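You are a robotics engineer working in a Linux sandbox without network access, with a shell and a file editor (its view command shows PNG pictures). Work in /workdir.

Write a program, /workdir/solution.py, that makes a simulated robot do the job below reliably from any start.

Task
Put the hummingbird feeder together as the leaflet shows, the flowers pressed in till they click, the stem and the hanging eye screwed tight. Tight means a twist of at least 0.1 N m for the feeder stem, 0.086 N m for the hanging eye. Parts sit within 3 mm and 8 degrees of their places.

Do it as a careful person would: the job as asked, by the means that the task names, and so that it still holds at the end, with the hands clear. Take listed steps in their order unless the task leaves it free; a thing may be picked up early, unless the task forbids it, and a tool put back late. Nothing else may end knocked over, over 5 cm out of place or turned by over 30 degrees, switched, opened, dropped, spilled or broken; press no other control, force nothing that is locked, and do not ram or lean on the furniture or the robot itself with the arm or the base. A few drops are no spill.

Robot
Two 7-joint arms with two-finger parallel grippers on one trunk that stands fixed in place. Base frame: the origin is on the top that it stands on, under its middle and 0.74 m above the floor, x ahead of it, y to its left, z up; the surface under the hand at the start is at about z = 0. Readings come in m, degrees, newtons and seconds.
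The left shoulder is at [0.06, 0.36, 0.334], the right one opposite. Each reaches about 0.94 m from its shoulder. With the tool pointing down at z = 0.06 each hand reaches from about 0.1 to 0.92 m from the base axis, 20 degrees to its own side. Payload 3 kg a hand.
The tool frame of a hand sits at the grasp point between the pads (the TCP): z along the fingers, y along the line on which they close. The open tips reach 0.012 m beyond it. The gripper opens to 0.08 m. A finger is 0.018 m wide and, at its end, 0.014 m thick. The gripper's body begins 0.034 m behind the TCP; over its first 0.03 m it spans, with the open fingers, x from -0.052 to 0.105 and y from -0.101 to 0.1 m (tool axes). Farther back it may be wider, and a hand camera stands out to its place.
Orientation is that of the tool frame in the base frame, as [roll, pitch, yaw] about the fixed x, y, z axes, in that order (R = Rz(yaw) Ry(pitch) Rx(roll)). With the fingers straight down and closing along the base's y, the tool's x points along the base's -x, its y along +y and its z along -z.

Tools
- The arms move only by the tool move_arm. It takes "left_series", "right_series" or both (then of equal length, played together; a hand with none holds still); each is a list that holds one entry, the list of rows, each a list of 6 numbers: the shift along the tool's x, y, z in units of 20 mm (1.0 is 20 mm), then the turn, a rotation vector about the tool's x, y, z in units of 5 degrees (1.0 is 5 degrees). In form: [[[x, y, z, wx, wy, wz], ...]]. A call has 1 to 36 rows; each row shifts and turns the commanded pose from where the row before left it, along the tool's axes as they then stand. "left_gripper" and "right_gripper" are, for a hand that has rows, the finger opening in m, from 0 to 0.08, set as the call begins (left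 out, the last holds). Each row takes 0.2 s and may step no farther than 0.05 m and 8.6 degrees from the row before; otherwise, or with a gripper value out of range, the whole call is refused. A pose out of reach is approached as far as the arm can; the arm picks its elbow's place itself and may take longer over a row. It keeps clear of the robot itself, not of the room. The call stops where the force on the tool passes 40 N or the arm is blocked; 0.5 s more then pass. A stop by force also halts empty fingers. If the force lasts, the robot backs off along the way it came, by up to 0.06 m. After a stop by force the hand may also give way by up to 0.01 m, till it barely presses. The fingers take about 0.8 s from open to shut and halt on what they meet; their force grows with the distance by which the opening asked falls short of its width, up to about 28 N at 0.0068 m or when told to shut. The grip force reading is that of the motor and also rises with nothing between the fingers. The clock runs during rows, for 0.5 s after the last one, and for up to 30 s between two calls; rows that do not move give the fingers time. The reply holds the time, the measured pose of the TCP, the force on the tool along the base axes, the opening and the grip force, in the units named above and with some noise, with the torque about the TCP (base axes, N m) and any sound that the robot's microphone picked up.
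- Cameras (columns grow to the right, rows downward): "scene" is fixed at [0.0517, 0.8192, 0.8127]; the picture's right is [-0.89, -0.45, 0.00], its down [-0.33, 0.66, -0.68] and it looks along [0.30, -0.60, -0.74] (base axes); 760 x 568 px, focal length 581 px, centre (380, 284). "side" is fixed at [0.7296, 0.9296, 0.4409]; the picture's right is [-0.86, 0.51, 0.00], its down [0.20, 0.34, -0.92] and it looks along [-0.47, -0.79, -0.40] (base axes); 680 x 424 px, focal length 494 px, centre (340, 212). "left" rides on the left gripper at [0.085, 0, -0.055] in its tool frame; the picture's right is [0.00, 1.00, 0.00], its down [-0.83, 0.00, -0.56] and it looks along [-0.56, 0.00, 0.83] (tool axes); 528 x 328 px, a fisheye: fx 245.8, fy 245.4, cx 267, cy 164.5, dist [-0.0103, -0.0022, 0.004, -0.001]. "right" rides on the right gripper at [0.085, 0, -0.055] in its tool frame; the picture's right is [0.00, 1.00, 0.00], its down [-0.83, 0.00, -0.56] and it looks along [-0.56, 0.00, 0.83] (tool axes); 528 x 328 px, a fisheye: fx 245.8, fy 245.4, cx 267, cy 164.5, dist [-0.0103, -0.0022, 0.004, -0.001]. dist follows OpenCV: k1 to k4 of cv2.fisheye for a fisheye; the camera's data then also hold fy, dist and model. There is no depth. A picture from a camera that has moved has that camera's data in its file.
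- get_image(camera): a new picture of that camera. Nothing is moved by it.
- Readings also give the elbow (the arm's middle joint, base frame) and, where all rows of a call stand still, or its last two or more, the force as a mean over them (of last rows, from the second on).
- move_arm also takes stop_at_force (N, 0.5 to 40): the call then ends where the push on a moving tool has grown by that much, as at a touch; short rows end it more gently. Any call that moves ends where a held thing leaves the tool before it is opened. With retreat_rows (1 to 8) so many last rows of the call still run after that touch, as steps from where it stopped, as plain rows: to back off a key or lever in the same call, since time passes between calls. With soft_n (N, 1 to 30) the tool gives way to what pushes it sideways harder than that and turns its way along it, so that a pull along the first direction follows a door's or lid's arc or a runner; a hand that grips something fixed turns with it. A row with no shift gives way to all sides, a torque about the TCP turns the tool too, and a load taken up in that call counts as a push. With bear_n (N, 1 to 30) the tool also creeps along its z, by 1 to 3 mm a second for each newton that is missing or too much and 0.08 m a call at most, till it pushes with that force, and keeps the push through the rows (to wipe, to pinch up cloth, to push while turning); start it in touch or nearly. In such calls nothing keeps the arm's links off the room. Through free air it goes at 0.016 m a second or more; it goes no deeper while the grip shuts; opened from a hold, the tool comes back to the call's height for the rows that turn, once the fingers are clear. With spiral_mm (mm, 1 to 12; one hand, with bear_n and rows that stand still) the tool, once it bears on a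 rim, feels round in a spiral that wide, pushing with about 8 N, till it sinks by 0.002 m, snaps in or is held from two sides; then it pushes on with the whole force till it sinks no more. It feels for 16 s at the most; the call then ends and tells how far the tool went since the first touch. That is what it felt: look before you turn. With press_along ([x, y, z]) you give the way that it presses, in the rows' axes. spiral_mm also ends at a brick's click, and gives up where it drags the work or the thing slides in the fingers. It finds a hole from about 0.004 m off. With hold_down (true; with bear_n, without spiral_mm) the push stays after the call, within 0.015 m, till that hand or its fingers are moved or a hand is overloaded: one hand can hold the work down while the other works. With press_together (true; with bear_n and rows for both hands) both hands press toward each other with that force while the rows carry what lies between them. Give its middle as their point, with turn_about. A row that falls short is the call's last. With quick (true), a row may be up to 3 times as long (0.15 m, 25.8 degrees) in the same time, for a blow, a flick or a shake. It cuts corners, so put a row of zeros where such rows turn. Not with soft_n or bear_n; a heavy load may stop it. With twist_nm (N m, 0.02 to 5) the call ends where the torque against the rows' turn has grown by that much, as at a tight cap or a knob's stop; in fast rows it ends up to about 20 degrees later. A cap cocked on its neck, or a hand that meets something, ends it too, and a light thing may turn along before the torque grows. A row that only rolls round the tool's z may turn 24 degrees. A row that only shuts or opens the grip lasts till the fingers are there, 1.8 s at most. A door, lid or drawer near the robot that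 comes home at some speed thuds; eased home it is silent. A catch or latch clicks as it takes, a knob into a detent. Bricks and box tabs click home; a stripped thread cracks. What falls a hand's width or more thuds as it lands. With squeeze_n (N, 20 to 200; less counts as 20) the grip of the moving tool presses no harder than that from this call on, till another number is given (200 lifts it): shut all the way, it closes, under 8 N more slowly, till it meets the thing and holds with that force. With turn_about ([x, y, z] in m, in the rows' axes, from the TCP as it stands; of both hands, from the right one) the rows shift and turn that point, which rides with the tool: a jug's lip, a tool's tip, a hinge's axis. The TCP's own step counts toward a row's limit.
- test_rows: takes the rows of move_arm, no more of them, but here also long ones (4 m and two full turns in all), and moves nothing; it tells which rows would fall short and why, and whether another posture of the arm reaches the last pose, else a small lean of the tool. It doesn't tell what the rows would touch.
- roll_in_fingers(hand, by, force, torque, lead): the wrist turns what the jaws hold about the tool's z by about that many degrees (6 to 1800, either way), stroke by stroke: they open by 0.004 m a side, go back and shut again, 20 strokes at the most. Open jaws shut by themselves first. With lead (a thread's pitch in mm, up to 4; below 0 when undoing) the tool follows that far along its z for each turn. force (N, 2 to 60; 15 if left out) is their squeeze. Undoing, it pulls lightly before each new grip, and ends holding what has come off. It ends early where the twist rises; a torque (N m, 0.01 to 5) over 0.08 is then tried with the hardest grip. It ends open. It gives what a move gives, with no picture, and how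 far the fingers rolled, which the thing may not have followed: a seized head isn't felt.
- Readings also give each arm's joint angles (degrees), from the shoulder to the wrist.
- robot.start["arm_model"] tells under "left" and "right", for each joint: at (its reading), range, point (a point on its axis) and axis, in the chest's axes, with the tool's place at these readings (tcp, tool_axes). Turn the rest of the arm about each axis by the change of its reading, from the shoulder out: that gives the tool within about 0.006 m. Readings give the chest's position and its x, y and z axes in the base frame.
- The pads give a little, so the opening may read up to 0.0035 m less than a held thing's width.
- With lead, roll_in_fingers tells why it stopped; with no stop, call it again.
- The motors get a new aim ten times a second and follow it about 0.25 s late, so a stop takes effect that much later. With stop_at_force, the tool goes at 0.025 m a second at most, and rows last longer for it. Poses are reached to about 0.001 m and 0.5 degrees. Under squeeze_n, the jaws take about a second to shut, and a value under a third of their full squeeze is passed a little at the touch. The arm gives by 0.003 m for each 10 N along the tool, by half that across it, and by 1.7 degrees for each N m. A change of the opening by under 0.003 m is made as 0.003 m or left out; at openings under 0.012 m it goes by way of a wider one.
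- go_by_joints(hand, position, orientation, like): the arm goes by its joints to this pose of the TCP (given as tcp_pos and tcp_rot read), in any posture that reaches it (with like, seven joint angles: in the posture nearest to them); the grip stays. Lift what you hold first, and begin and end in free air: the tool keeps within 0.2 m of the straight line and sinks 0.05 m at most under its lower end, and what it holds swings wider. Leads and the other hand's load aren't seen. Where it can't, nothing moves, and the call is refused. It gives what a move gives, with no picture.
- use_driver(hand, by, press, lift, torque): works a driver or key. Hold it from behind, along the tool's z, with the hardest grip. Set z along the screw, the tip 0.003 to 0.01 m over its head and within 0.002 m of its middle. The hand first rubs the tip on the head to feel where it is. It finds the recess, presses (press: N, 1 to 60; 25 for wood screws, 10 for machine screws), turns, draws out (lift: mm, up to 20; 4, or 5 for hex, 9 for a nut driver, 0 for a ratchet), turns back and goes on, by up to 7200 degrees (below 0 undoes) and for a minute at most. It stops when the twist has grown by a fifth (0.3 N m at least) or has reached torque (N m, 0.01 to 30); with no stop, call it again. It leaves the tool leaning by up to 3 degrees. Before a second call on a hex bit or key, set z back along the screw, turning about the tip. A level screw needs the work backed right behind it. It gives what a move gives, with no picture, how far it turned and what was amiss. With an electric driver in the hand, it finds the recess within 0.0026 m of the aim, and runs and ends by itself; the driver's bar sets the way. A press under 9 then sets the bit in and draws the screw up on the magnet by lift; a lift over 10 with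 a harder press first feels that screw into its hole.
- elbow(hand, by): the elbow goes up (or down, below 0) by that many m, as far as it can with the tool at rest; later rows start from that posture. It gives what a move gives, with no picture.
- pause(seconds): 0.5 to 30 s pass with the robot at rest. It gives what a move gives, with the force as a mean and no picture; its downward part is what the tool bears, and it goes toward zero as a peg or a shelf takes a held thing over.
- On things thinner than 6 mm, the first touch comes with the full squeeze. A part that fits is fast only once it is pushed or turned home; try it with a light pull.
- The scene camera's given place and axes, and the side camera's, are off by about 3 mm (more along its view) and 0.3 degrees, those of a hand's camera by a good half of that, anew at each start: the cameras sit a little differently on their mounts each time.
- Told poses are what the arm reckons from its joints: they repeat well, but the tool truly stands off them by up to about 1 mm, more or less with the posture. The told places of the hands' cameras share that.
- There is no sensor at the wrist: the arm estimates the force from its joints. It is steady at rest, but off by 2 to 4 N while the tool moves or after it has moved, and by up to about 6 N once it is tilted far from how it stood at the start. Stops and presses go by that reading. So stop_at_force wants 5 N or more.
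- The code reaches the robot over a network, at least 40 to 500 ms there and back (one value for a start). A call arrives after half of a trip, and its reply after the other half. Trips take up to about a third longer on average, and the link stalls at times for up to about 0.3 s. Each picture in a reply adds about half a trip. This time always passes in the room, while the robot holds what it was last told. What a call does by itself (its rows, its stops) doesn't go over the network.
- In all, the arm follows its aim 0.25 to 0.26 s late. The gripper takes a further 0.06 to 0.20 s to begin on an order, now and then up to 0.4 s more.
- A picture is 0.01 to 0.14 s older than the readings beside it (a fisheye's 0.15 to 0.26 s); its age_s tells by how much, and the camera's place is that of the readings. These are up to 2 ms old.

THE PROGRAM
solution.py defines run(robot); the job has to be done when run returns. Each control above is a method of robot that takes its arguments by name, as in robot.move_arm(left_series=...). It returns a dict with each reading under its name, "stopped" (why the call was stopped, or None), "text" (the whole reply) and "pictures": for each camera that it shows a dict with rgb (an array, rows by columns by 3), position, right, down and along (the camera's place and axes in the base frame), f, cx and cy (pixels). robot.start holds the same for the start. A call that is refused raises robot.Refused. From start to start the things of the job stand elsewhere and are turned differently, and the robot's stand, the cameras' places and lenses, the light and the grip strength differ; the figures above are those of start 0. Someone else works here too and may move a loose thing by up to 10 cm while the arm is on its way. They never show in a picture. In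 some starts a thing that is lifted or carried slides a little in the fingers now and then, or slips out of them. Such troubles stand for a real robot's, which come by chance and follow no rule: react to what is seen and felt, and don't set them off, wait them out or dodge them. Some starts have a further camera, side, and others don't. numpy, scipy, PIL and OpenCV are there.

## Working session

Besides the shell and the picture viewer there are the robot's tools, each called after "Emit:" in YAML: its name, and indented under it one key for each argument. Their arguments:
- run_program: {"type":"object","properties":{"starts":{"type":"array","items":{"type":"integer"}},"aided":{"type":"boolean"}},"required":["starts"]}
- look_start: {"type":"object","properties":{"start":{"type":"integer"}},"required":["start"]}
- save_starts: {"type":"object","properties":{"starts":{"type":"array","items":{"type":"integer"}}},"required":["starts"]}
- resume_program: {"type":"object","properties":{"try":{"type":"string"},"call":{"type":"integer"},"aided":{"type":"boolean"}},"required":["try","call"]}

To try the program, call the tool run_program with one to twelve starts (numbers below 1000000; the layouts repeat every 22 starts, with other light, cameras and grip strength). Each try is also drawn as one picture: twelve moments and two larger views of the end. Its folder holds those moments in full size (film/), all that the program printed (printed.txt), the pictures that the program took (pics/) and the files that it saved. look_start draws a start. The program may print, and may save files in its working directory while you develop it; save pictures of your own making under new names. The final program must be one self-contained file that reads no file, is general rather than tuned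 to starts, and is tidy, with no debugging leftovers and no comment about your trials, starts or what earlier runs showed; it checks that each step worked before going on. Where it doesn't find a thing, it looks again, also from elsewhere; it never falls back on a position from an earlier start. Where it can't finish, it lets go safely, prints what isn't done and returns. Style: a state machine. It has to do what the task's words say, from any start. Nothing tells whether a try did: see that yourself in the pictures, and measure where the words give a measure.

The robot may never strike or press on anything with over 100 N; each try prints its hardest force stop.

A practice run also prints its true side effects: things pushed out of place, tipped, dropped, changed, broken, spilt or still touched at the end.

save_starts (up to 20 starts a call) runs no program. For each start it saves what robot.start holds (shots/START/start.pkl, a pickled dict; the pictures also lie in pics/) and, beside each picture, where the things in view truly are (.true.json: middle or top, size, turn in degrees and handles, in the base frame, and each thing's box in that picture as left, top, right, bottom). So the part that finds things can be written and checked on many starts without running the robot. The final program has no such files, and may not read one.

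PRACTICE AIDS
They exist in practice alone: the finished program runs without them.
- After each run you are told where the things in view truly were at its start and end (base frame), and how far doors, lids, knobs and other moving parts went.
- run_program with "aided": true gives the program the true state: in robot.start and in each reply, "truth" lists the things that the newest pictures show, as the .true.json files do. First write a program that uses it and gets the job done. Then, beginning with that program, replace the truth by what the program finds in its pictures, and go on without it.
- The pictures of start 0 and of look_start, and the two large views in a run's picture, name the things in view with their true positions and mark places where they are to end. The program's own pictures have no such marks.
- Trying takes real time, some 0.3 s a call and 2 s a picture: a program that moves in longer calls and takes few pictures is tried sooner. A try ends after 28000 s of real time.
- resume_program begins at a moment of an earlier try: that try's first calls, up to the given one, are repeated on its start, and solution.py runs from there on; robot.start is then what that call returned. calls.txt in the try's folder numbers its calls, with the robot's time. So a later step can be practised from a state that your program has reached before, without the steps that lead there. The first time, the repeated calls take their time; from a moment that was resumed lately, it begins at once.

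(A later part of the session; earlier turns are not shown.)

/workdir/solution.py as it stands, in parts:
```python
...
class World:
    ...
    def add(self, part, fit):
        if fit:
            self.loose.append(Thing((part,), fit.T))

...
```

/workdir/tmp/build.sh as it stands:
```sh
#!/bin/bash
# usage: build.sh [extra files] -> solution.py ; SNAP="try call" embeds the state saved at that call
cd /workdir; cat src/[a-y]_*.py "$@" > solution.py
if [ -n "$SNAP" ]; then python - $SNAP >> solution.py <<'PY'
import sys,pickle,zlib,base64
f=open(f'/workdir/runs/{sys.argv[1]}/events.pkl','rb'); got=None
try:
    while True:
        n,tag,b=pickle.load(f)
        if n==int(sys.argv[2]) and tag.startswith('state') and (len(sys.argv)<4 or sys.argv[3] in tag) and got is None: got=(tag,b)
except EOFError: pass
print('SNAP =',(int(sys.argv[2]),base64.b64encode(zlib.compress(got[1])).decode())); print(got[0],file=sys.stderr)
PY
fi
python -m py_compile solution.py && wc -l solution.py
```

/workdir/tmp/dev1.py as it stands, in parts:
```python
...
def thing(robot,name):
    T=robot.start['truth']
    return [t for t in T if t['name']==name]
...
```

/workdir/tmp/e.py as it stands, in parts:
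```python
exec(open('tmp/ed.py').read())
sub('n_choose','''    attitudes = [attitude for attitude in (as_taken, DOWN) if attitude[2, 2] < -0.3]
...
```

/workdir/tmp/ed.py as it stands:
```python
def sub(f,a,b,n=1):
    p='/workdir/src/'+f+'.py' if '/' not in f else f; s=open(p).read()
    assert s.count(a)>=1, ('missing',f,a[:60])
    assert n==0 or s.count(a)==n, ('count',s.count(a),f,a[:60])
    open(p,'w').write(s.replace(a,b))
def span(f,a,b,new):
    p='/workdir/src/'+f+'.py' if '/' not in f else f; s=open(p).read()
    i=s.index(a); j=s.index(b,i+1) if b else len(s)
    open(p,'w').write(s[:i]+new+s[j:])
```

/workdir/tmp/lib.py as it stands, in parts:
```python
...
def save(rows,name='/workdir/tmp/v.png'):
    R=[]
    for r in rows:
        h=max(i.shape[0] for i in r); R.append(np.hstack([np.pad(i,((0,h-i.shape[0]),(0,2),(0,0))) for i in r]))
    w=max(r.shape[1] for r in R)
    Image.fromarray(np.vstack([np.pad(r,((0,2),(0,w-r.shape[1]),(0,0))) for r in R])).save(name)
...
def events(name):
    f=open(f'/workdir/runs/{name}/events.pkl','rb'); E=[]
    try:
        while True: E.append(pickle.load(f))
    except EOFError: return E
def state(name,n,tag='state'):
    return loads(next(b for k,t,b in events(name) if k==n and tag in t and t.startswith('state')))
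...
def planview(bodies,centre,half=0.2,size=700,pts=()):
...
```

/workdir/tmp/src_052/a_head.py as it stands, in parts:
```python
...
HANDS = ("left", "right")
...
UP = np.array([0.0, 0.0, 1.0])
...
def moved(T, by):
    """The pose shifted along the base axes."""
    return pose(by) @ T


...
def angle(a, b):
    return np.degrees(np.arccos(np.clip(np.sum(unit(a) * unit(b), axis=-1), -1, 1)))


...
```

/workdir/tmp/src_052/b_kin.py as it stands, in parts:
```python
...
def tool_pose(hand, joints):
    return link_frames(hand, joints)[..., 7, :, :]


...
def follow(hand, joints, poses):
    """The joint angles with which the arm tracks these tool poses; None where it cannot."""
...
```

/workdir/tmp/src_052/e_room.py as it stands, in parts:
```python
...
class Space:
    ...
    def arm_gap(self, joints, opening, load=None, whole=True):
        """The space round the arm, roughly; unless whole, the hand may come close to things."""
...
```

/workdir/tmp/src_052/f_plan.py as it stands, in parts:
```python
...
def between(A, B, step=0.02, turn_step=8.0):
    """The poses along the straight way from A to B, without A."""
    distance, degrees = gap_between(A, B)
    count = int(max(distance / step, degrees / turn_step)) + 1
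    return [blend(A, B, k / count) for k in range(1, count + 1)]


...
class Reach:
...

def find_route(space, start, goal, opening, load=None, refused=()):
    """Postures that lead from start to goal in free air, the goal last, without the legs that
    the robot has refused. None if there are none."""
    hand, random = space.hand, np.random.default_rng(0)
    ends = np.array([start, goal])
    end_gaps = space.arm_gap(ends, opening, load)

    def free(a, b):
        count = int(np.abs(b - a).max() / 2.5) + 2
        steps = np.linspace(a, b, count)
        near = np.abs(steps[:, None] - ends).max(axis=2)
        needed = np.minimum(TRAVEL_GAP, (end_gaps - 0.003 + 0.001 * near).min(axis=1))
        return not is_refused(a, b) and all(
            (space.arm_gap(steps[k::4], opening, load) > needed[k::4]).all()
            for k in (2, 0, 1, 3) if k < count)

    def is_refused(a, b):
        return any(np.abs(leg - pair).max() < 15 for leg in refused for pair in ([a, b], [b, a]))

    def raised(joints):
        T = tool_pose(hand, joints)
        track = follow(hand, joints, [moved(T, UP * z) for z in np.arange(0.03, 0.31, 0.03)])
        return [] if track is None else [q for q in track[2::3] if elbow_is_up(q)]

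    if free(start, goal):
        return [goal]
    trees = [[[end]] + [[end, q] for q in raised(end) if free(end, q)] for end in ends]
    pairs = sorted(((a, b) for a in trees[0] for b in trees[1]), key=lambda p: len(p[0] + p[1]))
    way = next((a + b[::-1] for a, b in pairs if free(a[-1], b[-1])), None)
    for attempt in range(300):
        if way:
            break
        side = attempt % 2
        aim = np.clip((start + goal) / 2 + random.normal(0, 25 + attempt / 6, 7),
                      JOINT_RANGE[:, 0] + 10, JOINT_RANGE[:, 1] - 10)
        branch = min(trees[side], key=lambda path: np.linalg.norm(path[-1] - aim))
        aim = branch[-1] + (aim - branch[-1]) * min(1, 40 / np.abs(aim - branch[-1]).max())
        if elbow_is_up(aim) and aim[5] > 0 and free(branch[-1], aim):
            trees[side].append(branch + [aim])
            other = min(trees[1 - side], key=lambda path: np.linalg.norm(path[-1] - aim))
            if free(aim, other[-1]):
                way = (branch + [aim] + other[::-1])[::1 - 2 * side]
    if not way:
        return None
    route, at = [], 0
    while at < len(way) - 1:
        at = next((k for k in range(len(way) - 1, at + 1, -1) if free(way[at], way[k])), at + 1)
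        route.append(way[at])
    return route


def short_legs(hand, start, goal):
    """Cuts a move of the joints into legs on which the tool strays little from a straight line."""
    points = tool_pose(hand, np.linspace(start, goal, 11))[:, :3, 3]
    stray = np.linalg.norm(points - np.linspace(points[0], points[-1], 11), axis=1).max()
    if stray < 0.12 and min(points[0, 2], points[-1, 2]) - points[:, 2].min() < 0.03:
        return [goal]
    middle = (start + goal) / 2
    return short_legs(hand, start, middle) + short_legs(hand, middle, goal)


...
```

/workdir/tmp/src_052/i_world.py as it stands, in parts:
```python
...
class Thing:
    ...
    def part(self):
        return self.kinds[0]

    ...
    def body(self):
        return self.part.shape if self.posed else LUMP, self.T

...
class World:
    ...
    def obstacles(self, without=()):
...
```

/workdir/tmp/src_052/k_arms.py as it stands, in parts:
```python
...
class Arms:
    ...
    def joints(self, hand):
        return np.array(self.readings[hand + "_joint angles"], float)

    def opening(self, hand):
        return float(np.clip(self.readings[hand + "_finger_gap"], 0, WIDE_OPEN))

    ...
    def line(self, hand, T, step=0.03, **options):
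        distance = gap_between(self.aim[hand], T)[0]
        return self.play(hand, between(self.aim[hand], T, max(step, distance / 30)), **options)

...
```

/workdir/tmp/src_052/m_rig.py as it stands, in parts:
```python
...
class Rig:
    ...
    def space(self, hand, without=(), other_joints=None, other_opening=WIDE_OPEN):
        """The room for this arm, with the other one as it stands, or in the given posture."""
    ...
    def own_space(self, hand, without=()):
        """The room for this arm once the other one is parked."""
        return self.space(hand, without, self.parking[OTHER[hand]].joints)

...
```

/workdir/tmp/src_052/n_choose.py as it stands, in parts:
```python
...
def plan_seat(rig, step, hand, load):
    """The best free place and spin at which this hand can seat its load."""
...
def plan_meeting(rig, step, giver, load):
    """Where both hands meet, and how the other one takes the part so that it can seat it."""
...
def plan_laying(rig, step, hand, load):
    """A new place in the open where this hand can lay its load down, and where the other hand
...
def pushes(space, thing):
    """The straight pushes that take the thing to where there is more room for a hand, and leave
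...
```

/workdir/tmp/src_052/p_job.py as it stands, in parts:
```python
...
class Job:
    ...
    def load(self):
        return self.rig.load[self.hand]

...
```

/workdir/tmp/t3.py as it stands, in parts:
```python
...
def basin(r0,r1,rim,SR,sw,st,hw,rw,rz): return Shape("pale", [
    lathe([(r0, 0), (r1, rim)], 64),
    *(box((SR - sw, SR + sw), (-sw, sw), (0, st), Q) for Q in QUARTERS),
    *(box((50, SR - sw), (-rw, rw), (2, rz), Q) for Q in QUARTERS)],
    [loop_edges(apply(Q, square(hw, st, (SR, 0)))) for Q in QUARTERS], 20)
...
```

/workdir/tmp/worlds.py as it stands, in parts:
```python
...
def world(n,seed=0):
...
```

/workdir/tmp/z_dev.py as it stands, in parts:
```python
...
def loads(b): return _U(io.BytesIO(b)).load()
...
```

```bash
cd /workdir; export OMP_NUM_THREADS=1 OPENBLAS_NUM_THREADS=1; cat > tmp/e1.py <<'E'
exec(open('tmp/ed.py').read())
sub('f_plan','''def find_route(space, start, goal, opening, load=None, refused=()):
    """Postures that lead from start to goal in free air, the goal last, without the legs that
    the robot has refused. None if there are none."""
''','''def drawn_in(hand, start, goal):
    """The posture halfway between these two, with the tool drawn in to the straight line."""
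    first, halfway, last = tool_pose(hand, np.linspace(start, goal, 3))
    bulge = (halfway - (first + last) / 2)[:3, 3] * (1, 1, 0)
    track = follow(hand, (start + goal) / 2, between(halfway, moved(halfway, -bulge)))
    return None if track is None else track[-1]


def find_route(space, start, goal, opening, load=None, refused=()):
    """Postures that lead from start to goal in free air, the goal last, without the legs that
    the robot has refused. None if there are none. A load is not swung out to the table's edge."""
''')
sub('f_plan','''    if free(start, goal):
        return [goal]
''','''    def leg_to(a, b):
        ahead = tool_pose(hand, np.linspace(a, b, 9))[:, 0, 3]
        if load and ahead.max() - 0.03 > max(ahead[0], ahead[-1], space.wall - 0.33):
            via = drawn_in(hand, a, b)
            if via is not None and free(a, via) and free(via, b):
                return [via, b]
        return [b]

    if free(start, goal):
        return leg_to(start, goal)
''')
sub('f_plan','''        at = next((k for k in range(len(way) - 1, at + 1, -1) if free(way[at], way[k])), at + 1)
        route.append(way[at])
''','''        to = next((k for k in range(len(way) - 1, at + 1, -1) if free(way[at], way[k])), at + 1)
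        route, at = route + leg_to(way[at], way[to]), to
''')
E
python tmp/e1.py; cat > tmp/t111.py <<'E'
exec(open('/workdir/tmp/lib.py').read())
import glob
new=drawn_in
rows=[]
for d in sorted(glob.glob('/workdir/runs/052_start*'))[:12]:
    name=d.split('/')[-1]
    for k,t,b in events(name):
        if t.startswith('state') and any(s in t for s in ('hand_over','align','put_down')):
            job=loads(b); rig=job.rig; h=job.hand; load=job.load
            if load is None: continue
            if 'hand_over' in t:
                p=plan_meeting(rig,job.step,h,load); r=p and p.giving
            elif 'align' in t:
                p=plan_seat(rig,job.step,h,load); r=p and p.reach
            else:
                p=plan_laying(rig,job.step,h,load); r=p and p.reach
            if not r: continue
            out=[]
            for f in (lambda *a:None,new):
                drawn_in=f
                q=job.arms.joints(h)
                route=find_route(rig.own_space(h),q,r.joints,job.arms.opening(h),load.body())
                if route is None: out.append(None); continue
                P=np.concatenate([tool_pose(h,np.linspace(a,b,12))[:,:3,3] for a,b in zip([q]+route,route)])
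                out.append((len(route),round(P[:,0].max(),3),round(np.abs(P[:,1]).max(),2)))
            if out[0]!=out[1] or (out[0] and out[0][1]>0.55): print(name,k,t,load.thing.part.name,'ends',P[0].round(2),P[-1].round(2),'edge %.2f'%job.world.edge,out,flush=True)
E
timeout 560 python tmp/t111.py
```

```text
052_start446 82 state align perch ends [ 0.53 -0.18  0.1 ] [0.38 0.16 0.1 ] edge 0.79 [(3, np.float64(0.628), np.float64(0.42)), (3, np.float64(0.628), np.float64(0.42))]
052_start446 701 state align bead ends [0.69 0.42 0.09] [0.3  0.14 0.26] edge 0.79 [(2, np.float64(0.689), np.float64(0.5)), (2, np.float64(0.689), np.float64(0.5))]
052_start454 181 state hand_over perch ends [ 0.4  -0.6   0.11] [ 0.5  -0.03  0.38] edge 0.79 [(2, np.float64(0.575), np.float64(0.6)), (3, np.float64(0.514), np.float64(0.6))]
052_start454 392 state put_down feeding flower ends [ 0.59 -0.53  0.09] [0.26 0.04 0.09] edge 0.79 [(2, np.float64(0.602), np.float64(0.53)), (2, np.float64(0.602), np.float64(0.53))]
052_start459 472 state align feeding flower ends [ 0.47 -0.24  0.1 ] [0.4  0.04 0.11] edge 0.79 [(2, np.float64(0.61), np.float64(0.26)), (2, np.float64(0.61), np.float64(0.26))]
052_start460 998 state hand_over hanging eye ends [0.48 0.73 0.08] [0.5  0.02 0.37] edge 0.79 [(1, np.float64(0.627), np.float64(0.73)), (2, np.float64(0.532), np.float64(0.73))]
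052_start462 606 state put_down feeder stem ends [ 0.29 -0.38  0.18] [ 0.56 -0.31  0.2 ] edge 0.79 [(2, np.float64(0.563), np.float64(0.38)), (2, np.float64(0.563), np.float64(0.38))]
052_start462 697 state align feeder stem ends [ 0.56 -0.31  0.2 ] [0.21 0.12 0.23] edge 0.79 [(2, np.float64(0.561), np.float64(0.31)), (2, np.float64(0.561), np.float64(0.31))]
052_start462 1012 state put_down hanging eye ends [0.57 0.47 0.08] [0.45 0.17 0.09] edge 0.79 [(2, np.float64(0.571), np.float64(0.47)), (2, np.float64(0.571), np.float64(0.47))]
052_start463 839 state align bead ends [0.63 0.6  0.08] [0.25 0.13 0.26] edge 0.79 [(1, np.float64(0.638), np.float64(0.6)), (1, np.float64(0.638), np.float64(0.6))]
052_start463 940 state hand_over hanging eye ends [0.47 0.52 0.09] [0.5  0.03 0.38] edge 0.79 [(1, np.float64(0.535), np.float64(0.52)), (2, np.float64(0.514), np.float64(0.52))]
052_start465 694 state align rain guard ends [0.56 0.44 0.12] [0.34 0.12 0.29] edge 0.79 [(2, np.float64(0.566), np.float64(0.44)), (2, np.float64(0.566), np.float64(0.44))]
052_start465 834 state hand_over hanging eye ends [0.51 0.58 0.09] [0.5  0.02 0.38] edge 0.79 [(1, np.float64(0.597), np.float64(0.58)), (2, np.float64(0.535), np.float64(0.58))]
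052_start467 217 state put_down feeder stem ends [ 0.3  -0.33  0.18] [ 0.56 -0.34  0.2 ] edge 0.79 [(2, np.float64(0.562), np.float64(0.34)), (2, np.float64(0.562), np.float64(0.34))]
052_start467 535 state align feeder stem ends [ 0.56 -0.34  0.2 ] [0.35 0.1  0.23] edge 0.79 [(1, np.float64(0.561), np.float64(0.34)), (1, np.float64(0.561), np.float64(0.34))]
052_start468 82 state align perch ends [ 0.53 -0.18  0.1 ] [0.38 0.16 0.1 ] edge 0.79 [(3, np.float64(0.628), np.float64(0.42)), (3, np.float64(0.628), np.float64(0.42))]
052_start468 714 state align bead ends [0.69 0.42 0.09] [0.3  0.14 0.26] edge 0.79 [(2, np.float64(0.687), np.float64(0.51)), (2, np.float64(0.687), np.float64(0.51))]
052_start468 822 state put_down hanging eye ends [0.48 0.28 0.08] [ 0.49 -0.12  0.09] edge 0.79 [(1, np.float64(0.536), np.float64(0.28)), (2, np.float64(0.499), np.float64(0.28))]
052_start472 404 state put_down perch ends [ 0.19 -0.48  0.09] [0.32 0.12 0.1 ] edge 0.79 [(3, np.float64(0.6), np.float64(0.48)), (3, np.float64(0.6), np.float64(0.48))]
052_start474 55 state hand_over perch ends [ 0.47 -0.5   0.11] [ 0.48 -0.03  0.38] edge 0.79 [(2, np.float64(0.588), np.float64(0.5)), (2, np.float64(0.588), np.float64(0.5))]
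052_start474 125 state align perch ends [ 0.3  -0.71  0.1 ] [ 0.36 -0.16  0.1 ] edge 0.79 [(3, np.float64(0.729), np.float64(0.71)), (3, np.float64(0.729), np.float64(0.71))]
052_start474 190 state put_down feeder stem ends [ 0.26 -0.46  0.18] [ 0.56 -0.61  0.2 ] edge 0.79 [(2, np.float64(0.563), np.float64(0.61)), (2, np.float64(0.563), np.float64(0.61))]
052_start474 312 state put_down feeder stem ends [ 0.23 -0.49  0.18] [ 0.56 -0.61  0.2 ] edge 0.79 [(1, np.float64(0.561), np.float64(0.61)), (1, np.float64(0.561), np.float64(0.61))]
052_start474 764 state align feeder stem ends [ 0.56 -0.61  0.2 ] [ 0.35 -0.25  0.23] edge 0.79 [(1, np.float64(0.56), np.float64(0.61)), (1, np.float64(0.56), np.float64(0.61))]
052_start476 164 state hand_over perch ends [ 0.4  -0.61  0.1 ] [ 0.51 -0.03  0.38] edge 0.79 [(2, np.float64(0.586), np.float64(0.61)), (3, np.float64(0.517), np.float64(0.61))]
052_start476 370 state put_down feeding flower ends [ 0.59 -0.53  0.09] [0.26 0.04 0.09] edge 0.79 [(2, np.float64(0.602), np.float64(0.53)), (2, np.float64(0.602), np.float64(0.53))]
```

```bash
cd /workdir; export OMP_NUM_THREADS=1 OPENBLAS_NUM_THREADS=1; cat > tmp/t112.py <<'E'
exec(open('/workdir/tmp/lib.py').read())
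for name,k,t in [('052_start446',82,'align'),('052_start459',472,'align'),('052_start472',404,'put_down'),('052_start474',55,'hand_over'),('052_start474',125,'align')]:
    job=state(name,k,t); rig=job.rig; h=job.hand; load=job.load
    if 'hand_over' in t:
        p=plan_meeting(rig,job.step,h,load); r=p and p.giving
    elif 'align' in t:
        p=plan_seat(rig,job.step,h,load); r=p and p.reach
    else:
        p=plan_laying(rig,job.step,h,load); r=p and p.reach
    q=job.arms.joints(h); c=time.process_time()
    route=find_route(rig.own_space(h),q,r.joints,job.arms.opening(h),load.body())
    print(name,k,t,h,'cpu %.2f'%(time.process_time()-c))
    for a,b in zip([q]+route,[q]+route):
        T=tool_pose(h,b); print('   ',b.round(0),T[:3,3].round(2),'tilt %.0f'%angle(T[:3,2],-UP))
    P=np.concatenate([tool_pose(h,np.linspace(a,b,12))[:,:3,3] for a,b in zip([q]+route,route)]); print('    max x',P[:,0].max().round(3))
E
python tmp/t112.py
```

```text
052_start446 82 align right cpu 0.08
    [  15.   23.    4.  123.    8.   53. -163.] [ 0.53 -0.18  0.1 ] tilt 20
    [   6.    7.  -13.  114.    1.   64. -141.] [ 0.62 -0.42  0.3 ] tilt 5
    [  57.    3.    5.  112.  -14.   55. -128.] [0.38 0.16 0.37] tilt 16
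    [  60.   27.   -1.  121.  -27.   22. -113.] [0.38 0.16 0.1 ] tilt 16
    max x 0.628
052_start459 472 align left cpu 0.09
    [ 56.  55.  -0.  67.  -2.  68. -16.] [ 0.47 -0.24  0.1 ] tilt 10
    [ 67.  16. -25.  97.  -0.   4. -11.] [ 0.61 -0.18  0.54] tilt 64
    [ 43.  14.   0. 137.   0.  39.  -1.] [0.4  0.04 0.11] tilt 10
    max x 0.61
052_start472 404 put_down right cpu 0.22
    [ 47.  41. -95. 171.  66.  82. -10.] [ 0.19 -0.48  0.09] tilt 40
    [ 25.  26. -64. 131.  45. 106.  -7.] [ 0.4  -0.47  0.19] tilt 64
    [ 47.   2. -14.  83.  25.  75. -31.] [0.53 0.05 0.61] tilt 32
    [56. 42.  7. 91. -4. 87.  3.] [0.32 0.12 0.1 ] tilt 40
    max x 0.6
052_start474 55 hand_over right cpu 0.09
    [-32.  12.   7. 140.  27.  45.  32.] [ 0.47 -0.5   0.11] tilt 25
    [ 28. -18.  -1. 115.  43.  66. -18.] [ 0.48 -0.03  0.56] tilt 45
    [ 30. -13.  -1. 134.  55.  49. -37.] [ 0.48 -0.03  0.38] tilt 45
    max x 0.588
052_start474 125 align right cpu 0.20
    [-64.  11.   2. 145.  42.  40.  37.] [ 0.3  -0.71  0.1 ] tilt 27
    [-76.  10.  73. 118. -12.  20.   2.] [ 0.73 -0.41  0.42] tilt 40
    [-40.  23.  95. 158. -29.  23. -17.] [0.22 0.01 0.15] tilt 12
    [-67.  32.  81. 160. -65.  27. -13.] [ 0.36 -0.16  0.1 ] tilt 8
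    max x 0.729
```

```bash
cd /workdir; export OMP_NUM_THREADS=1 OPENBLAS_NUM_THREADS=1; cp tmp/src_052/f_plan.py src/f_plan.py; cat > tmp/e1.py <<'E'
exec(open('tmp/ed.py').read())
sub('f_plan','''def find_route(space, start, goal, opening, load=None, refused=()):
    """Postures that lead from start to goal in free air, the goal last, without the legs that
    the robot has refused. None if there are none."""
''','''def drawn_in(hand, start, goal):
    """The posture halfway between these two, with the tool drawn in to the straight line."""
    first, halfway, last = tool_pose(hand, np.linspace(start, goal, 3))
    bulge = (halfway - (first + last) / 2)[:3, 3] * (1, 1, 0)
    track = follow(hand, (start + goal) / 2, between(halfway, moved(halfway, -bulge)))
    return None if track is None else track[-1]


def find_route(space, start, goal, opening, load=None, refused=()):
    """Postures that lead from start to goal in free air, the goal last, without the legs that
    the robot has refused. None if there are none. A load is carried low and well back from the
    table's far edge, as far as there is a way."""
    ends = tool_pose(space.hand, np.array([start, goal]))[:, :3, 3]
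    bounds = np.maximum(ends.max(axis=0) + 0.04, (space.wall - 0.3, np.inf, 0.33))
    limits = [(bounds, 60), (bounds + (0.07, 0, 0.15), 60)] if load else []
    routes = (route_within(space, start, goal, opening, load, refused, *limit)
              for limit in limits + [(np.inf, 300)])
    return next(filter(None, routes), None)


def route_within(space, start, goal, opening, load, refused, bounds, attempts):
    """A route on which the tool stays below these coordinates: straight or over the top if that
    can be, else where two trees that grow at random from both ends meet."""
''')
sub('f_plan','''        return not is_refused(a, b) and all(
            (space.arm_gap(steps[k::4], opening, load) > needed[k::4]).all()
            for k in (2, 0, 1, 3) if k < count)
''','''        allowed = not is_refused(a, b) and (tool_pose(hand, steps)[:, :3, 3] < bounds).all()
        return allowed and all((space.arm_gap(steps[k::4], opening, load) > needed[k::4]).all()
                               for k in (2, 0, 1, 3) if k < count)
''')
sub('f_plan','''    if free(start, goal):
        return [goal]
''','''    def joined(a, b):
        if free(a[-1], b[-1]):
            return a + b[::-1]
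        via = drawn_in(hand, a[-1], b[-1]) if load else None
        return a + [via] + b[::-1] if via is not None and free(a[-1], via) and free(via, b[-1]) else None

    if free(start, goal):
        return [goal]
''')
sub('f_plan','''    way = next((a + b[::-1] for a, b in pairs if free(a[-1], b[-1])), None)
    for attempt in range(300):
''','''    way = next(filter(None, (joined(a, b) for a, b in pairs)), None)
    for attempt in range(attempts):
''')
E
python tmp/e1.py; cat > tmp/t111.py <<'E'
exec(open('/workdir/tmp/lib.py').read())
import glob
new=find_route
src=open('/workdir/tmp/src_052/f_plan.py').read(); a=src.index('def find_route'); b=src.index('def short_legs'); exec(src[a:b]); old=find_route
cases=[]
for d in sorted(glob.glob('/workdir/runs/052_start*'))[:12]:
    name=d.split('/')[-1]
    for k,t,b in events(name):
        if t.startswith('state') and any(s in t for s in ('hand_over','align','put_down')):
            job=loads(b); rig=job.rig; h=job.hand; load=job.load
            if load is None: continue
            if 'hand_over' in t:
                p=plan_meeting(rig,job.step,h,load); r=p and p.giving
            elif 'align' in t:
                p=plan_seat(rig,job.step,h,load); r=p and p.reach
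            else:
                p=plan_laying(rig,job.step,h,load); r=p and p.reach
            if r: cases.append((name,k,t,b,r.joints))
pickle.dump(cases,open('/workdir/tmp/carry_cases.pkl','wb')); print(len(cases))
E
cat > tmp/t113.py <<'E'
exec(open('/workdir/tmp/lib.py').read())
new=find_route
src=open('/workdir/tmp/src_052/f_plan.py').read(); a=src.index('def find_route'); b=src.index('def short_legs'); exec(src[a:b]); old=find_route
S=[[],[]]
for name,k,t,b,goal in pickle.load(open('/workdir/tmp/carry_cases.pkl','rb')):
    job=loads(b); rig=job.rig; h=job.hand; load=job.load; out=[]
    for i,f in enumerate((old,new)):
        q=job.arms.joints(h); c=time.process_time()
        route=f(rig.own_space(h),q,goal,job.arms.opening(h),load.body()); c=time.process_time()-c
        if route is None: out.append(None); continue
        T=np.concatenate([tool_pose(h,np.linspace(a,b,12)) for a,b in zip([q]+route,route)]); P=T[:,:3,3]
        out.append('n%d x%.2f z%.2f tilt%.0f len%.2f cpu%.1f'%(len(route),P[:,0].max(),P[:,2].max(),angle(T[:,:3,2],-UP).max(),np.linalg.norm(np.diff(P,axis=0),axis=1).sum(),c)); S[i].append((P[:,0].max(),P[:,2].max(),c,len(route)))
    if None in out or out[0][:-7]!=out[1][:-7]: print(name[9:],k,t[6:],load.thing.part.name[-6:],out,flush=True)
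print(np.mean(S[0],0),np.mean(S[1],0))
E
timeout 570 python tmp/t111.py
```

```text
229
```

```bash
cd /workdir; export OMP_NUM_THREADS=1 OPENBLAS_NUM_THREADS=1; timeout 570 python tmp/t113.py
```

```text
446 82 align perch ['n3 x0.63 z0.37 tilt20 len1.28 cpu0.1', 'n3 x0.56 z0.33 tilt26 len1.09 cpu0.1']
446 643 align  guard ['n2 x0.40 z0.38 tilt48 len0.50 cpu0.1', 'n2 x0.40 z0.29 tilt48 len0.47 cpu0.1']
446 701 align bead ['n2 x0.69 z0.38 tilt28 len0.82 cpu0.1', 'n2 x0.69 z0.26 tilt25 len0.68 cpu0.1']
446 753 align t moat ['n2 x0.38 z0.36 tilt28 len0.68 cpu0.1', 'n2 x0.36 z0.27 tilt28 len0.59 cpu0.1']
454 181 hand_over perch ['n2 x0.57 z0.56 tilt75 len0.97 cpu0.1', 'n2 x0.50 z0.38 tilt75 len0.66 cpu0.1']
454 489 align flower ['n2 x0.44 z0.29 tilt40 len0.78 cpu0.1', 'n2 x0.40 z0.11 tilt40 len0.51 cpu0.1']
454 810 align bead ['n2 x0.48 z0.35 tilt1 len0.42 cpu0.1', 'n2 x0.47 z0.26 tilt1 len0.29 cpu0.1']
454 857 align t moat ['n2 x0.45 z0.35 tilt2 len0.48 cpu0.1', 'n2 x0.45 z0.26 tilt2 len0.38 cpu0.1']
459 85 put_down perch ['n2 x0.46 z0.30 tilt30 len0.81 cpu0.1', 'n2 x0.23 z0.10 tilt22 len0.21 cpu0.1']
459 150 align perch ['n2 x0.46 z0.37 tilt28 len0.91 cpu0.1', 'n3 x0.45 z0.28 tilt28 len0.83 cpu0.1']
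459 213 put_down perch ['n2 x0.53 z0.29 tilt9 len0.91 cpu0.1', 'n2 x0.32 z0.10 tilt15 len0.28 cpu0.1']
459 472 align flower ['n2 x0.61 z0.54 tilt64 len1.05 cpu0.1', 'n2 x0.52 z0.47 tilt46 len0.92 cpu0.3']
459 771 align  guard ['n2 x0.49 z0.38 tilt48 len0.57 cpu0.1', 'n2 x0.48 z0.29 tilt48 len0.57 cpu0.1']
459 820 align bead ['n2 x0.39 z0.35 tilt20 len0.41 cpu0.1', 'n2 x0.39 z0.26 tilt20 len0.29 cpu0.1']
459 867 align t moat ['n2 x0.44 z0.36 tilt29 len0.67 cpu0.1', 'n2 x0.42 z0.27 tilt29 len0.59 cpu0.1']
460 157 align perch ['n3 x0.27 z0.31 tilt45 len0.64 cpu0.2', 'n2 x0.35 z0.21 tilt32 len0.46 cpu0.1']
460 230 align perch ['n2 x0.34 z0.37 tilt32 len0.62 cpu0.1', 'n3 x0.32 z0.19 tilt32 len0.39 cpu0.1']
460 276 align perch ['n2 x0.27 z0.37 tilt44 len0.88 cpu0.1', 'n2 x0.35 z0.18 tilt44 len0.68 cpu0.1']
460 856 align  guard ['n2 x0.45 z0.38 tilt48 len0.44 cpu0.1', 'n2 x0.45 z0.29 tilt48 len0.40 cpu0.1']
460 998 hand_over ng eye ['n1 x0.63 z0.37 tilt46 len0.84 cpu0.0', 'n2 x0.53 z0.37 tilt46 len0.79 cpu0.1']
462 697 align r stem ['n2 x0.56 z0.32 tilt4 len0.70 cpu0.1', 'n2 x0.56 z0.23 tilt2 len0.56 cpu0.1']
462 854 align  guard ['n2 x0.41 z0.38 tilt48 len0.51 cpu0.1', 'n2 x0.42 z0.30 tilt48 len0.49 cpu0.1']
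462 954 align t moat ['n2 x0.37 z0.36 tilt28 len0.66 cpu0.1', 'n2 x0.35 z0.27 tilt28 len0.57 cpu0.1']
462 1012 put_down ng eye ['n2 x0.57 z0.18 tilt1 len0.44 cpu0.1', 'n2 x0.57 z0.09 tilt1 len0.33 cpu0.1']
463 79 align perch ['n3 x0.42 z0.28 tilt36 len0.60 cpu0.1', 'n3 x0.41 z0.19 tilt40 len0.30 cpu0.2']
463 446 align flower ['n2 x0.30 z0.20 tilt11 len0.32 cpu0.1', 'n2 x0.30 z0.11 tilt11 len0.20 cpu0.1']
463 531 align flower ['n2 x0.23 z0.22 tilt40 len0.57 cpu0.1', 'n2 x0.21 z0.13 tilt40 len0.45 cpu0.1']
463 782 align  guard ['n2 x0.38 z0.38 tilt48 len0.48 cpu0.1', 'n2 x0.38 z0.30 tilt48 len0.45 cpu0.1']
463 890 align t moat ['n2 x0.39 z0.36 tilt29 len0.73 cpu0.1', 'n2 x0.37 z0.27 tilt29 len0.65 cpu0.1']
465 400 align flower ['n2 x0.47 z0.38 tilt41 len0.65 cpu0.1', 'n2 x0.48 z0.28 tilt41 len0.47 cpu0.1']
465 486 align flower ['n2 x0.40 z0.30 tilt9 len0.77 cpu0.1', 'n3 x0.35 z0.21 tilt6 len0.62 cpu0.1']
465 788 align t moat ['n2 x0.49 z0.36 tilt15 len0.73 cpu0.1', 'n2 x0.47 z0.27 tilt15 len0.66 cpu0.1']
465 834 hand_over ng eye ['n1 x0.60 z0.38 tilt53 len0.66 cpu0.0', 'n2 x0.54 z0.38 tilt53 len0.64 cpu0.1']
467 479 align flower ['n2 x0.40 z0.39 tilt7 len0.97 cpu0.1', 'n3 x0.44 z0.30 tilt21 len0.83 cpu0.2']
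467 693 align  guard ['n2 x0.49 z0.47 tilt48 len0.63 cpu0.1', 'n2 x0.50 z0.29 tilt48 len0.43 cpu0.1']
467 742 align bead ['n2 x0.54 z0.35 tilt28 len0.45 cpu0.1', 'n2 x0.53 z0.27 tilt23 len0.35 cpu0.1']
467 790 align t moat ['n2 x0.55 z0.35 tilt1 len0.63 cpu0.1', 'n2 x0.54 z0.26 tilt1 len0.55 cpu0.1']
467 836 put_down ng eye ['n3 x0.35 z0.37 tilt40 len0.95 cpu0.1', 'n3 x0.27 z0.22 tilt40 len0.61 cpu0.2']
468 82 align perch ['n3 x0.63 z0.37 tilt20 len1.28 cpu0.1', 'n3 x0.56 z0.33 tilt26 len1.09 cpu0.2']
468 655 align  guard ['n2 x0.40 z0.38 tilt48 len0.49 cpu0.1', 'n2 x0.40 z0.29 tilt48 len0.46 cpu0.1']
468 714 align bead ['n2 x0.69 z0.37 tilt29 len0.83 cpu0.1', 'n2 x0.69 z0.26 tilt24 len0.69 cpu0.0']
468 771 align t moat ['n2 x0.38 z0.36 tilt29 len0.68 cpu0.1', 'n2 x0.36 z0.27 tilt29 len0.59 cpu0.1']
468 822 put_down ng eye ['n1 x0.54 z0.09 tilt5 len0.41 cpu0.0', 'n2 x0.50 z0.09 tilt4 len0.40 cpu0.1']
472 241 align perch ['n3 x0.27 z0.37 tilt60 len1.00 cpu0.1', 'n4 x0.37 z0.20 tilt71 len0.89 cpu0.4']
472 284 put_down perch ['n4 x0.53 z0.20 tilt65 len1.04 cpu0.3', 'n3 x0.50 z0.32 tilt59 len1.28 cpu0.3']
472 404 put_down perch ['n3 x0.60 z0.61 tilt64 len1.57 cpu0.2', 'n3 x0.54 z0.21 tilt56 len1.13 cpu0.6']
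472 568 align flower ['n2 x0.43 z0.20 tilt2 len0.29 cpu0.1', 'n2 x0.43 z0.11 tilt2 len0.17 cpu0.1']
472 1118 align t moat ['n2 x0.55 z0.33 tilt15 len0.80 cpu0.1', 'n2 x0.43 z0.29 tilt19 len0.65 cpu0.2']
474 55 hand_over perch ['n2 x0.59 z0.56 tilt46 len0.89 cpu0.1', 'n3 x0.49 z0.38 tilt45 len0.60 cpu0.1']
474 125 align perch ['n3 x0.73 z0.42 tilt40 len1.65 cpu0.2', 'n3 x0.49 z0.23 tilt27 len1.24 cpu0.3']
474 224 align perch ['n3 x0.55 z0.15 tilt36 len0.62 cpu0.3', 'n4 x0.47 z0.15 tilt37 len1.05 cpu0.3']
474 451 align perch ['n2 x0.49 z0.37 tilt32 len0.67 cpu0.1', 'n3 x0.49 z0.19 tilt32 len0.46 cpu0.2']
474 501 align  cover ['n2 x0.35 z0.22 tilt10 len0.40 cpu0.1', 'n2 x0.35 z0.13 tilt10 len0.28 cpu0.1']
474 922 align  guard ['n2 x0.46 z0.38 tilt48 len0.49 cpu0.1', 'n2 x0.45 z0.30 tilt48 len0.47 cpu0.1']
476 121 align perch ['n2 x0.54 z0.27 tilt32 len0.76 cpu0.1', 'n2 x0.45 z0.13 tilt32 len0.38 cpu0.1']
476 164 hand_over perch ['n2 x0.59 z0.56 tilt80 len0.99 cpu0.1', 'n2 x0.51 z0.38 tilt80 len0.66 cpu0.1']
476 471 align flower ['n2 x0.44 z0.29 tilt40 len0.78 cpu0.1', 'n2 x0.40 z0.11 tilt40 len0.51 cpu0.1']
476 769 align bead ['n2 x0.46 z0.35 tilt20 len0.42 cpu0.1', 'n2 x0.44 z0.27 tilt20 len0.36 cpu0.1']
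476 816 align t moat ['n2 x0.45 z0.35 tilt1 len0.48 cpu0.1', 'n2 x0.45 z0.26 tilt1 len0.38 cpu0.1']
476 862 hand_over ng eye ['n2 x0.50 z0.47 tilt46 len0.57 cpu0.1', 'n2 x0.50 z0.38 tilt45 len0.43 cpu0.1']
[0.45 0.27 0.06 1.55] [0.44 0.24 0.06 1.59]
```

```bash
cd /workdir; export OMP_NUM_THREADS=1 OPENBLAS_NUM_THREADS=1; cat > tmp/e1.py <<'E'
exec(open('tmp/ed.py').read())
sub('f_plan','''        return a + [via] + b[::-1] if via is not None and free(a[-1], via) and free(via, b[-1]) else None
''','''        if via is not None and free(a[-1], via) and free(via, b[-1]):
            return a + [via] + b[::-1]
        return None
''')
E
python tmp/e1.py; sed -n 56,140p src/f_plan.py; (python tmp/dry.py 200 203 > tmp/dry_d.txt 2>&1 &) ; python tmp/dry.py 204 207; sleep 20; cat tmp/dry_d.txt
```

```text
            return Reach(options[best], cost[best] + posture_cost(track).max())
        cost[np.abs(options - options[best]).max(axis=1) < 15] = np.inf
    return None


def drawn_in(hand, start, goal):
    """The posture halfway between these two, with the tool drawn in to the straight line."""
    first, halfway, last = tool_pose(hand, np.linspace(start, goal, 3))
    bulge = (halfway - (first + last) / 2)[:3, 3] * (1, 1, 0)
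    track = follow(hand, (start + goal) / 2, between(halfway, moved(halfway, -bulge)))
    return None if track is None else track[-1]


def find_route(space, start, goal, opening, load=None, refused=()):
    """Postures that lead from start to goal in free air, the goal last, without the legs that
    the robot has refused. None if there are none. A load is carried low and well back from the
    table's far edge, as far as there is a way."""
    ends = tool_pose(space.hand, np.array([start, goal]))[:, :3, 3]
    bounds = np.maximum(ends.max(axis=0) + 0.04, (space.wall - 0.3, np.inf, 0.33))
    limits = [(bounds, 60), (bounds + (0.07, 0, 0.15), 60)] if load else []
    routes = (route_within(space, start, goal, opening, load, refused, *limit)
              for limit in limits + [(np.inf, 300)])
    return next(filter(None, routes), None)


def route_within(space, start, goal, opening, load, refused, bounds, attempts):
    """A route on which the tool stays below these coordinates: straight or over the top if that
    can be, else where two trees that grow at random from both ends meet."""
    hand, random = space.hand, np.random.default_rng(0)
    ends = np.array([start, goal])
    end_gaps = space.arm_gap(ends, opening, load)

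    def free(a, b):
        count = int(np.abs(b - a).max() / 2.5) + 2
        steps = np.linspace(a, b, count)
        near = np.abs(steps[:, None] - ends).max(axis=2)
        needed = np.minimum(TRAVEL_GAP, (end_gaps - 0.003 + 0.001 * near).min(axis=1))
        allowed = not is_refused(a, b) and (tool_pose(hand, steps)[:, :3, 3] < bounds).all()
        return allowed and all((space.arm_gap(steps[k::4], opening, load) > needed[k::4]).all()
                               for k in (2, 0, 1, 3) if k < count)

    def is_refused(a, b):
        return any(np.abs(leg - pair).max() < 15 for leg in refused for pair in ([a, b], [b, a]))

    def raised(joints):
        T = tool_pose(hand, joints)
        track = follow(hand, joints, [moved(T, UP * z) for z in np.arange(0.03, 0.31, 0.03)])
        return [] if track is None else [q for q in track[2::3] if elbow_is_up(q)]

    def joined(a, b):
        if free(a[-1], b[-1]):
            return a + b[::-1]
        via = drawn_in(hand, a[-1], b[-1]) if load else None
        if via is not None and free(a[-1], via) and free(via, b[-1]):
            return a + [via] + b[::-1]
        return None

    if free(start, goal):
        return [goal]
    trees = [[[end]] + [[end, q] for q in raised(end) if free(end, q)] for end in ends]
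    pairs = sorted(((a, b) for a in trees[0] for b in trees[1]), key=lambda p: len(p[0] + p[1]))
    way = next(filter(None, (joined(a, b) for a, b in pairs)), None)
    for attempt in range(attempts):
        if way:
            break
        side = attempt % 2
        aim = np.clip((start + goal) / 2 + random.normal(0, 25 + attempt / 6, 7),
                      JOINT_RANGE[:, 0] + 10, JOINT_RANGE[:, 1] - 10)
        branch = min(trees[side], key=lambda path: np.linalg.norm(path[-1] - aim))
        aim = branch[-1] + (aim - branch[-1]) * min(1, 40 / np.abs(aim - branch[-1]).max())
        if elbow_is_up(aim) and aim[5] > 0 and free(branch[-1], aim):
            trees[side].append(branch + [aim])
            other = min(trees[1 - side], key=lambda path: np.linalg.norm(path[-1] - aim))
            if free(aim, other[-1]):
                way = (branch + [aim] + other[::-1])[::1 - 2 * side]
    if not way:
        return None
    route, at = [], 0
    while at < len(way) - 1:
        at = next((k for k in range(len(way) - 1, at + 1, -1) if free(way[at], way[k])), at + 1)
        route.append(way[at])
    return route


def short_legs(hand, start, goal):
204 L5 dy-0.16 OK cpu 93 {'put_down': 3, 'make_room': 2, 'rake': 1} {}
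205 L11 dy+0.13 OK cpu 71 {'put_down': 2} {}
206 L11 dy+0.20 OK cpu 115 {'make_room': 4, 'rake': 2, 'put_down': 2} {}
207 L9 dy-0.03 OK cpu 58 {'put_down': 3, 'make_room': 2, 'rake': 1} {}
200 L0 dy-0.19 OK cpu 64 {'put_down': 2} {}
201 L6 dy-0.00 OK cpu 64 {'put_down': 3} {}
202 L7 dy-0.02 OK cpu 48 {'put_down': 1} {}
203 L9 dy-0.18 FAIL feeding flower [[228, -325]] cpu 125 {'put_down': 11, 'make_room': 11} {}
```

```bash
cd /workdir; tmp/build.sh; awk 'length>102{print FILENAME": "FNR}' solution.py; python - <<'E'
import ast,re,collections
src=open('/workdir/solution.py').read(); t=ast.parse(src)
names=collections.Counter(re.findall(r'[A-Za-z_]\w*',src))
defs=set()
for n in ast.walk(t):
    if isinstance(n,(ast.FunctionDef,ast.ClassDef)): defs.add(n.name)
    elif isinstance(n,ast.Name) and isinstance(n.ctx,ast.Store): defs.add(n.id)
    elif isinstance(n,ast.Attribute) and isinstance(n.ctx,ast.Store): defs.add(n.attr)
    elif isinstance(n,ast.arg): defs.add(n.arg)
    elif isinstance(n,ast.alias): defs.add(n.asname or n.name)
print('once:',sorted(d for d in defs if names[d]<2))
print(re.findall(r'open\(|truth|pickle|print\(|TODO|start \d|trial',src))
E
python -m pyflakes solution.py 2>&1 | head
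```

```text
3230 solution.py
once: ['align', 'check', 'check_screw', 'choose', 'fetch', 'finish', 'hand_over', 'inspect', 'make_room', 'recover', 'review', 'screw', 'slide_feeder', 'start_thread']
['print(', 'print(']
python3.13: No module named pyflakes
```

```bash
cd /workdir; export OMP_NUM_THREADS=1 OPENBLAS_NUM_THREADS=1; (python tmp/dry.py 208 260 > tmp/dry_d.txt 2>&1 &) ; python tmp/dry.py 203 203 v | tail -90 | cut -c1-120; grep -n "def planview" -A22 tmp/*.py | head -40
```

```text
68 release -> CHECK right 
69 check -> CHOOSE right 
70 choose -> INSPECT right 
71 inspect -> FETCH right ('feeding flower', array([ 0.23, -0.33,  0.01]), 34)
72 fetch -> MAKE_ROOM right 
73 make_room -> INSPECT right 
74 inspect -> FETCH right ('feeder stem', array([ 0.42, -0.25,  0.05]), 0)
75 fetch -> PUT_DOWN left 
76 put_down -> INSPECT left 
77 inspect -> CHOOSE left ('feeder stem', array([0.56, 0.5 , 0.05]), 0)
78 choose -> INSPECT left 
79 inspect -> FETCH left ('feeding flower', array([ 0.23, -0.33,  0.01]), 34)
80 fetch -> MAKE_ROOM left 
81 make_room -> INSPECT left 
82 inspect -> FETCH left ('feeder stem', array([0.56, 0.5 , 0.05]), 0)
83 fetch -> PUT_DOWN left 
84 put_down -> INSPECT left 
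85 inspect -> CHOOSE left ('feeder stem', array([0.56, 0.5 , 0.05]), 0)
86 choose -> INSPECT left 
87 inspect -> FETCH left ('feeding flower', array([ 0.23, -0.33,  0.01]), 34)
88 fetch -> MAKE_ROOM left 
89 make_room -> INSPECT left 
90 inspect -> FETCH left ('feeder stem', array([0.56, 0.5 , 0.05]), 0)
91 fetch -> PUT_DOWN left 
92 put_down -> INSPECT left 
93 inspect -> CHOOSE left ('feeder stem', array([0.56, 0.5 , 0.05]), 0)
94 choose -> INSPECT left 
95 inspect -> FETCH left ('feeding flower', array([ 0.23, -0.33,  0.01]), 34)
96 fetch -> MAKE_ROOM left 
97 make_room -> INSPECT left 
98 inspect -> FETCH left ('feeder stem', array([0.56, 0.5 , 0.05]), 0)
99 fetch -> PUT_DOWN left 
100 put_down -> INSPECT left 
101 inspect -> CHOOSE left ('feeder stem', array([0.56, 0.5 , 0.05]), 0)
102 choose -> INSPECT left 
103 inspect -> FETCH left ('feeding flower', array([ 0.23, -0.33,  0.01]), 34)
104 fetch -> MAKE_ROOM left 
105 make_room -> INSPECT left 
106 inspect -> FETCH left ('feeder stem', array([0.56, 0.5 , 0.05]), 0)
107 fetch -> PUT_DOWN left 
108 put_down -> INSPECT left 
109 inspect -> CHOOSE left ('feeder stem', array([0.56, 0.5 , 0.05]), 0)
110 choose -> INSPECT left 
111 inspect -> FETCH left ('feeding flower', array([ 0.23, -0.33,  0.01]), 34)
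112 fetch -> MAKE_ROOM left 
113 make_room -> INSPECT left 
114 inspect -> FETCH left ('feeder stem', array([0.56, 0.5 , 0.05]), 0)
115 fetch -> PUT_DOWN left 
116 put_down -> INSPECT left 
117 inspect -> CHOOSE left ('feeder stem', array([0.56, 0.5 , 0.05]), 0)
118 choose -> INSPECT left 
119 inspect -> FETCH left ('feeding flower', array([ 0.23, -0.33,  0.01]), 34)
120 fetch -> MAKE_ROOM left 
121 make_room -> INSPECT left 
122 inspect -> FETCH left ('feeder stem', array([0.56, 0.5 , 0.05]), 0)
123 fetch -> PUT_DOWN left 
124 put_down -> INSPECT left 
125 inspect -> CHOOSE left ('feeder stem', array([0.56, 0.5 , 0.05]), 0)
126 choose -> INSPECT left 
127 inspect -> FETCH left ('feeding flower', array([ 0.23, -0.33,  0.01]), 34)
128 fetch -> MAKE_ROOM left 
129 make_room -> INSPECT left 
130 inspect -> FETCH left ('feeder stem', array([0.56, 0.5 , 0.05]), 0)
131 fetch -> PUT_DOWN left 
132 put_down -> INSPECT left 
133 inspect -> CHOOSE left ('feeder stem', array([0.56, 0.5 , 0.05]), 0)
134 choose -> INSPECT left 
135 inspect -> FETCH left ('feeding flower', array([ 0.23, -0.33,  0.01]), 34)
136 fetch -> MAKE_ROOM left 
137 make_room -> INSPECT left 
138 inspect -> FETCH left ('feeder stem', array([0.56, 0.5 , 0.05]), 0)
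139 fetch -> PUT_DOWN left 
140 put_down -> INSPECT left 
141 inspect -> CHOOSE left ('feeder stem', array([0.56, 0.5 , 0.05]), 0)
142 choose -> INSPECT left 
143 inspect -> FETCH left ('feeding flower', array([ 0.23, -0.33,  0.01]), 34)
144 fetch -> MAKE_ROOM left 
145 make_room -> INSPECT left 
146 inspect -> FETCH left ('feeder stem', array([0.56, 0.5 , 0.05]), 0)
147 fetch -> PUT_DOWN left 
148 put_down -> INSPECT left 
Not done: 1 x feeding flower
Not done: 1 x feeder stem
Not done: 1 x rain guard
Not done: 1 x bead
Not done: 1 x ant moat
Not done: 1 x hanging eye
The last setback: None
149 finish -> DONE left 
203 L9 dy-0.18 FAIL feeding flower [[228, -325]] cpu 124 {'put_down': 11, 'make_room': 11} {}
tmp/lib.py:61:def planview(bodies,centre,half=0.2,size=700,pts=()):
tmp/lib.py-62-    im=np.full((size,size,3),255,np.uint8); s=size/(2*half)
tmp/lib.py-63-    def P(xy): xy=np.atleast_2d(xy); return np.column_stack([size/2-(xy[:,1]-centre[1])*s,size/2-(xy[:,0]-centre[0])*s]).round().astype(np.int32)
tmp/lib.py-64-    for y in (-0.36,0.36):
tmp/lib.py-65-        for r in (0.1,0.158): cv2.circle(im,tuple(P(np.array([0.06,y]))[0].tolist()),int(r*s),(180,180,255),1)
tmp/lib.py-66-    for k,(sh,T) in enumerate(bodies):
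tmp/lib.py-67-        col={'red':(220,0,0),'brass':(200,160,0),'green':(0,150,0)}.get(sh.colour,(90,90,90))
tmp/lib.py-68-        for so in sh.solids:
tmp/lib.py-69-            c=apply(T,so.corners if hasattr(so,'corners') else so.points)
tmp/lib.py-70-            cv2.polylines(im,[cv2.convexHull(P(c))],True,col,1)
tmp/lib.py-71-    for p in pts: cv2.circle(im,tuple(P(np.array(p[:2]))[0].tolist()),2,(0,0,255),-1)
tmp/lib.py-72-    return im
```

```bash
cd /workdir; export OMP_NUM_THREADS=1 OPENBLAS_NUM_THREADS=1; cat > tmp/t114.py <<'E'
exec(open('/workdir/tmp/lib.py').read())
import types
class Dry(Fake): pass
class Eye: pass
S=pickle.load(open('/workdir/tmp/dry_203.pkl','rb'))
print([ (i,n) for i,(n,b) in enumerate(S) if n in('make_room','rake','put_down')][:8])
job=loads(S[75][1]); w=job.world; rig=job.rig
print(w.stuck.centre,[(t.part.name,t.centre) for t in w.loose], w.basin[:3,3])
im=planview(w.obstacles()[:-3],w.stuck.centre,0.3)
Image.fromarray(im).save('/workdir/tmp/v.png')
stem=job.thing
for h in HANDS: print(h,pushes(rig.own_space(h,[stem,w.stuck]),w.stuck)[:8])
E
python tmp/t114.py
```

```text
[(18, 'put_down'), (55, 'make_room'), (73, 'make_room'), (76, 'put_down'), (81, 'make_room'), (84, 'put_down'), (89, 'make_room'), (92, 'put_down')]
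[ 0.23 -0.33  0.01] [('rain guard', array([0.47, 0.26, 0.04])), ('bead', array([0.26, 0.4 , 0.01])), ('bead', array([0.37, 0.44, 0.01])), ('feeding flower', array([ 0.23, -0.33,  0.01])), ('feeder stem', array([ 0.42, -0.25,  0.05])), ('hanging eye', array([0.46, 0.13, 0.01]))] [0.34 0.03 0.  ]
left [(np.float64(0.0254777204137406), 105, np.float64(0.13))]
right [(np.float64(0.0254777204137406), 105, np.float64(0.13))]
```

View /workdir/tmp/v.png

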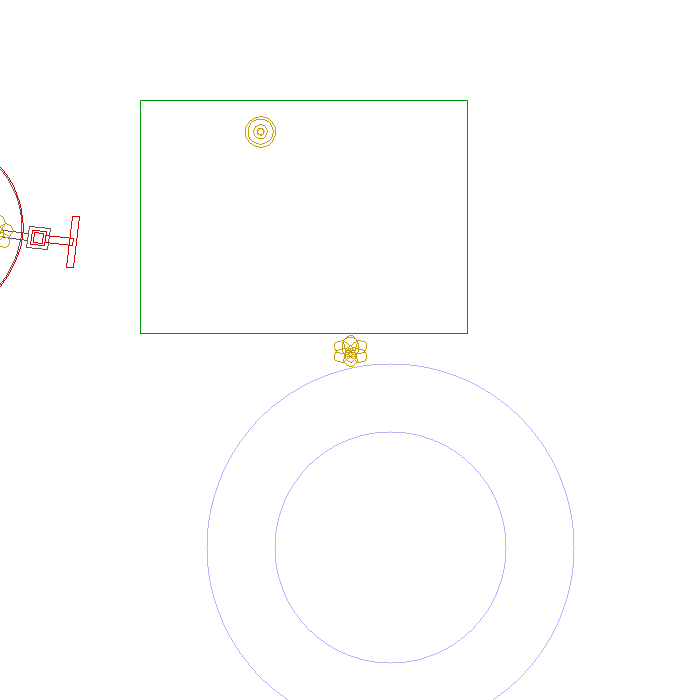

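```bash
cd /workdir; tmp/build.sh; rm -rf tmp/src_053; cp -r src tmp/src_053; cp solution.py tmp/final_053.py; df -h /workdir | tail -1
```

```text
3230 solution.py
/dev/vda        252G   49G   33G  60% /
```

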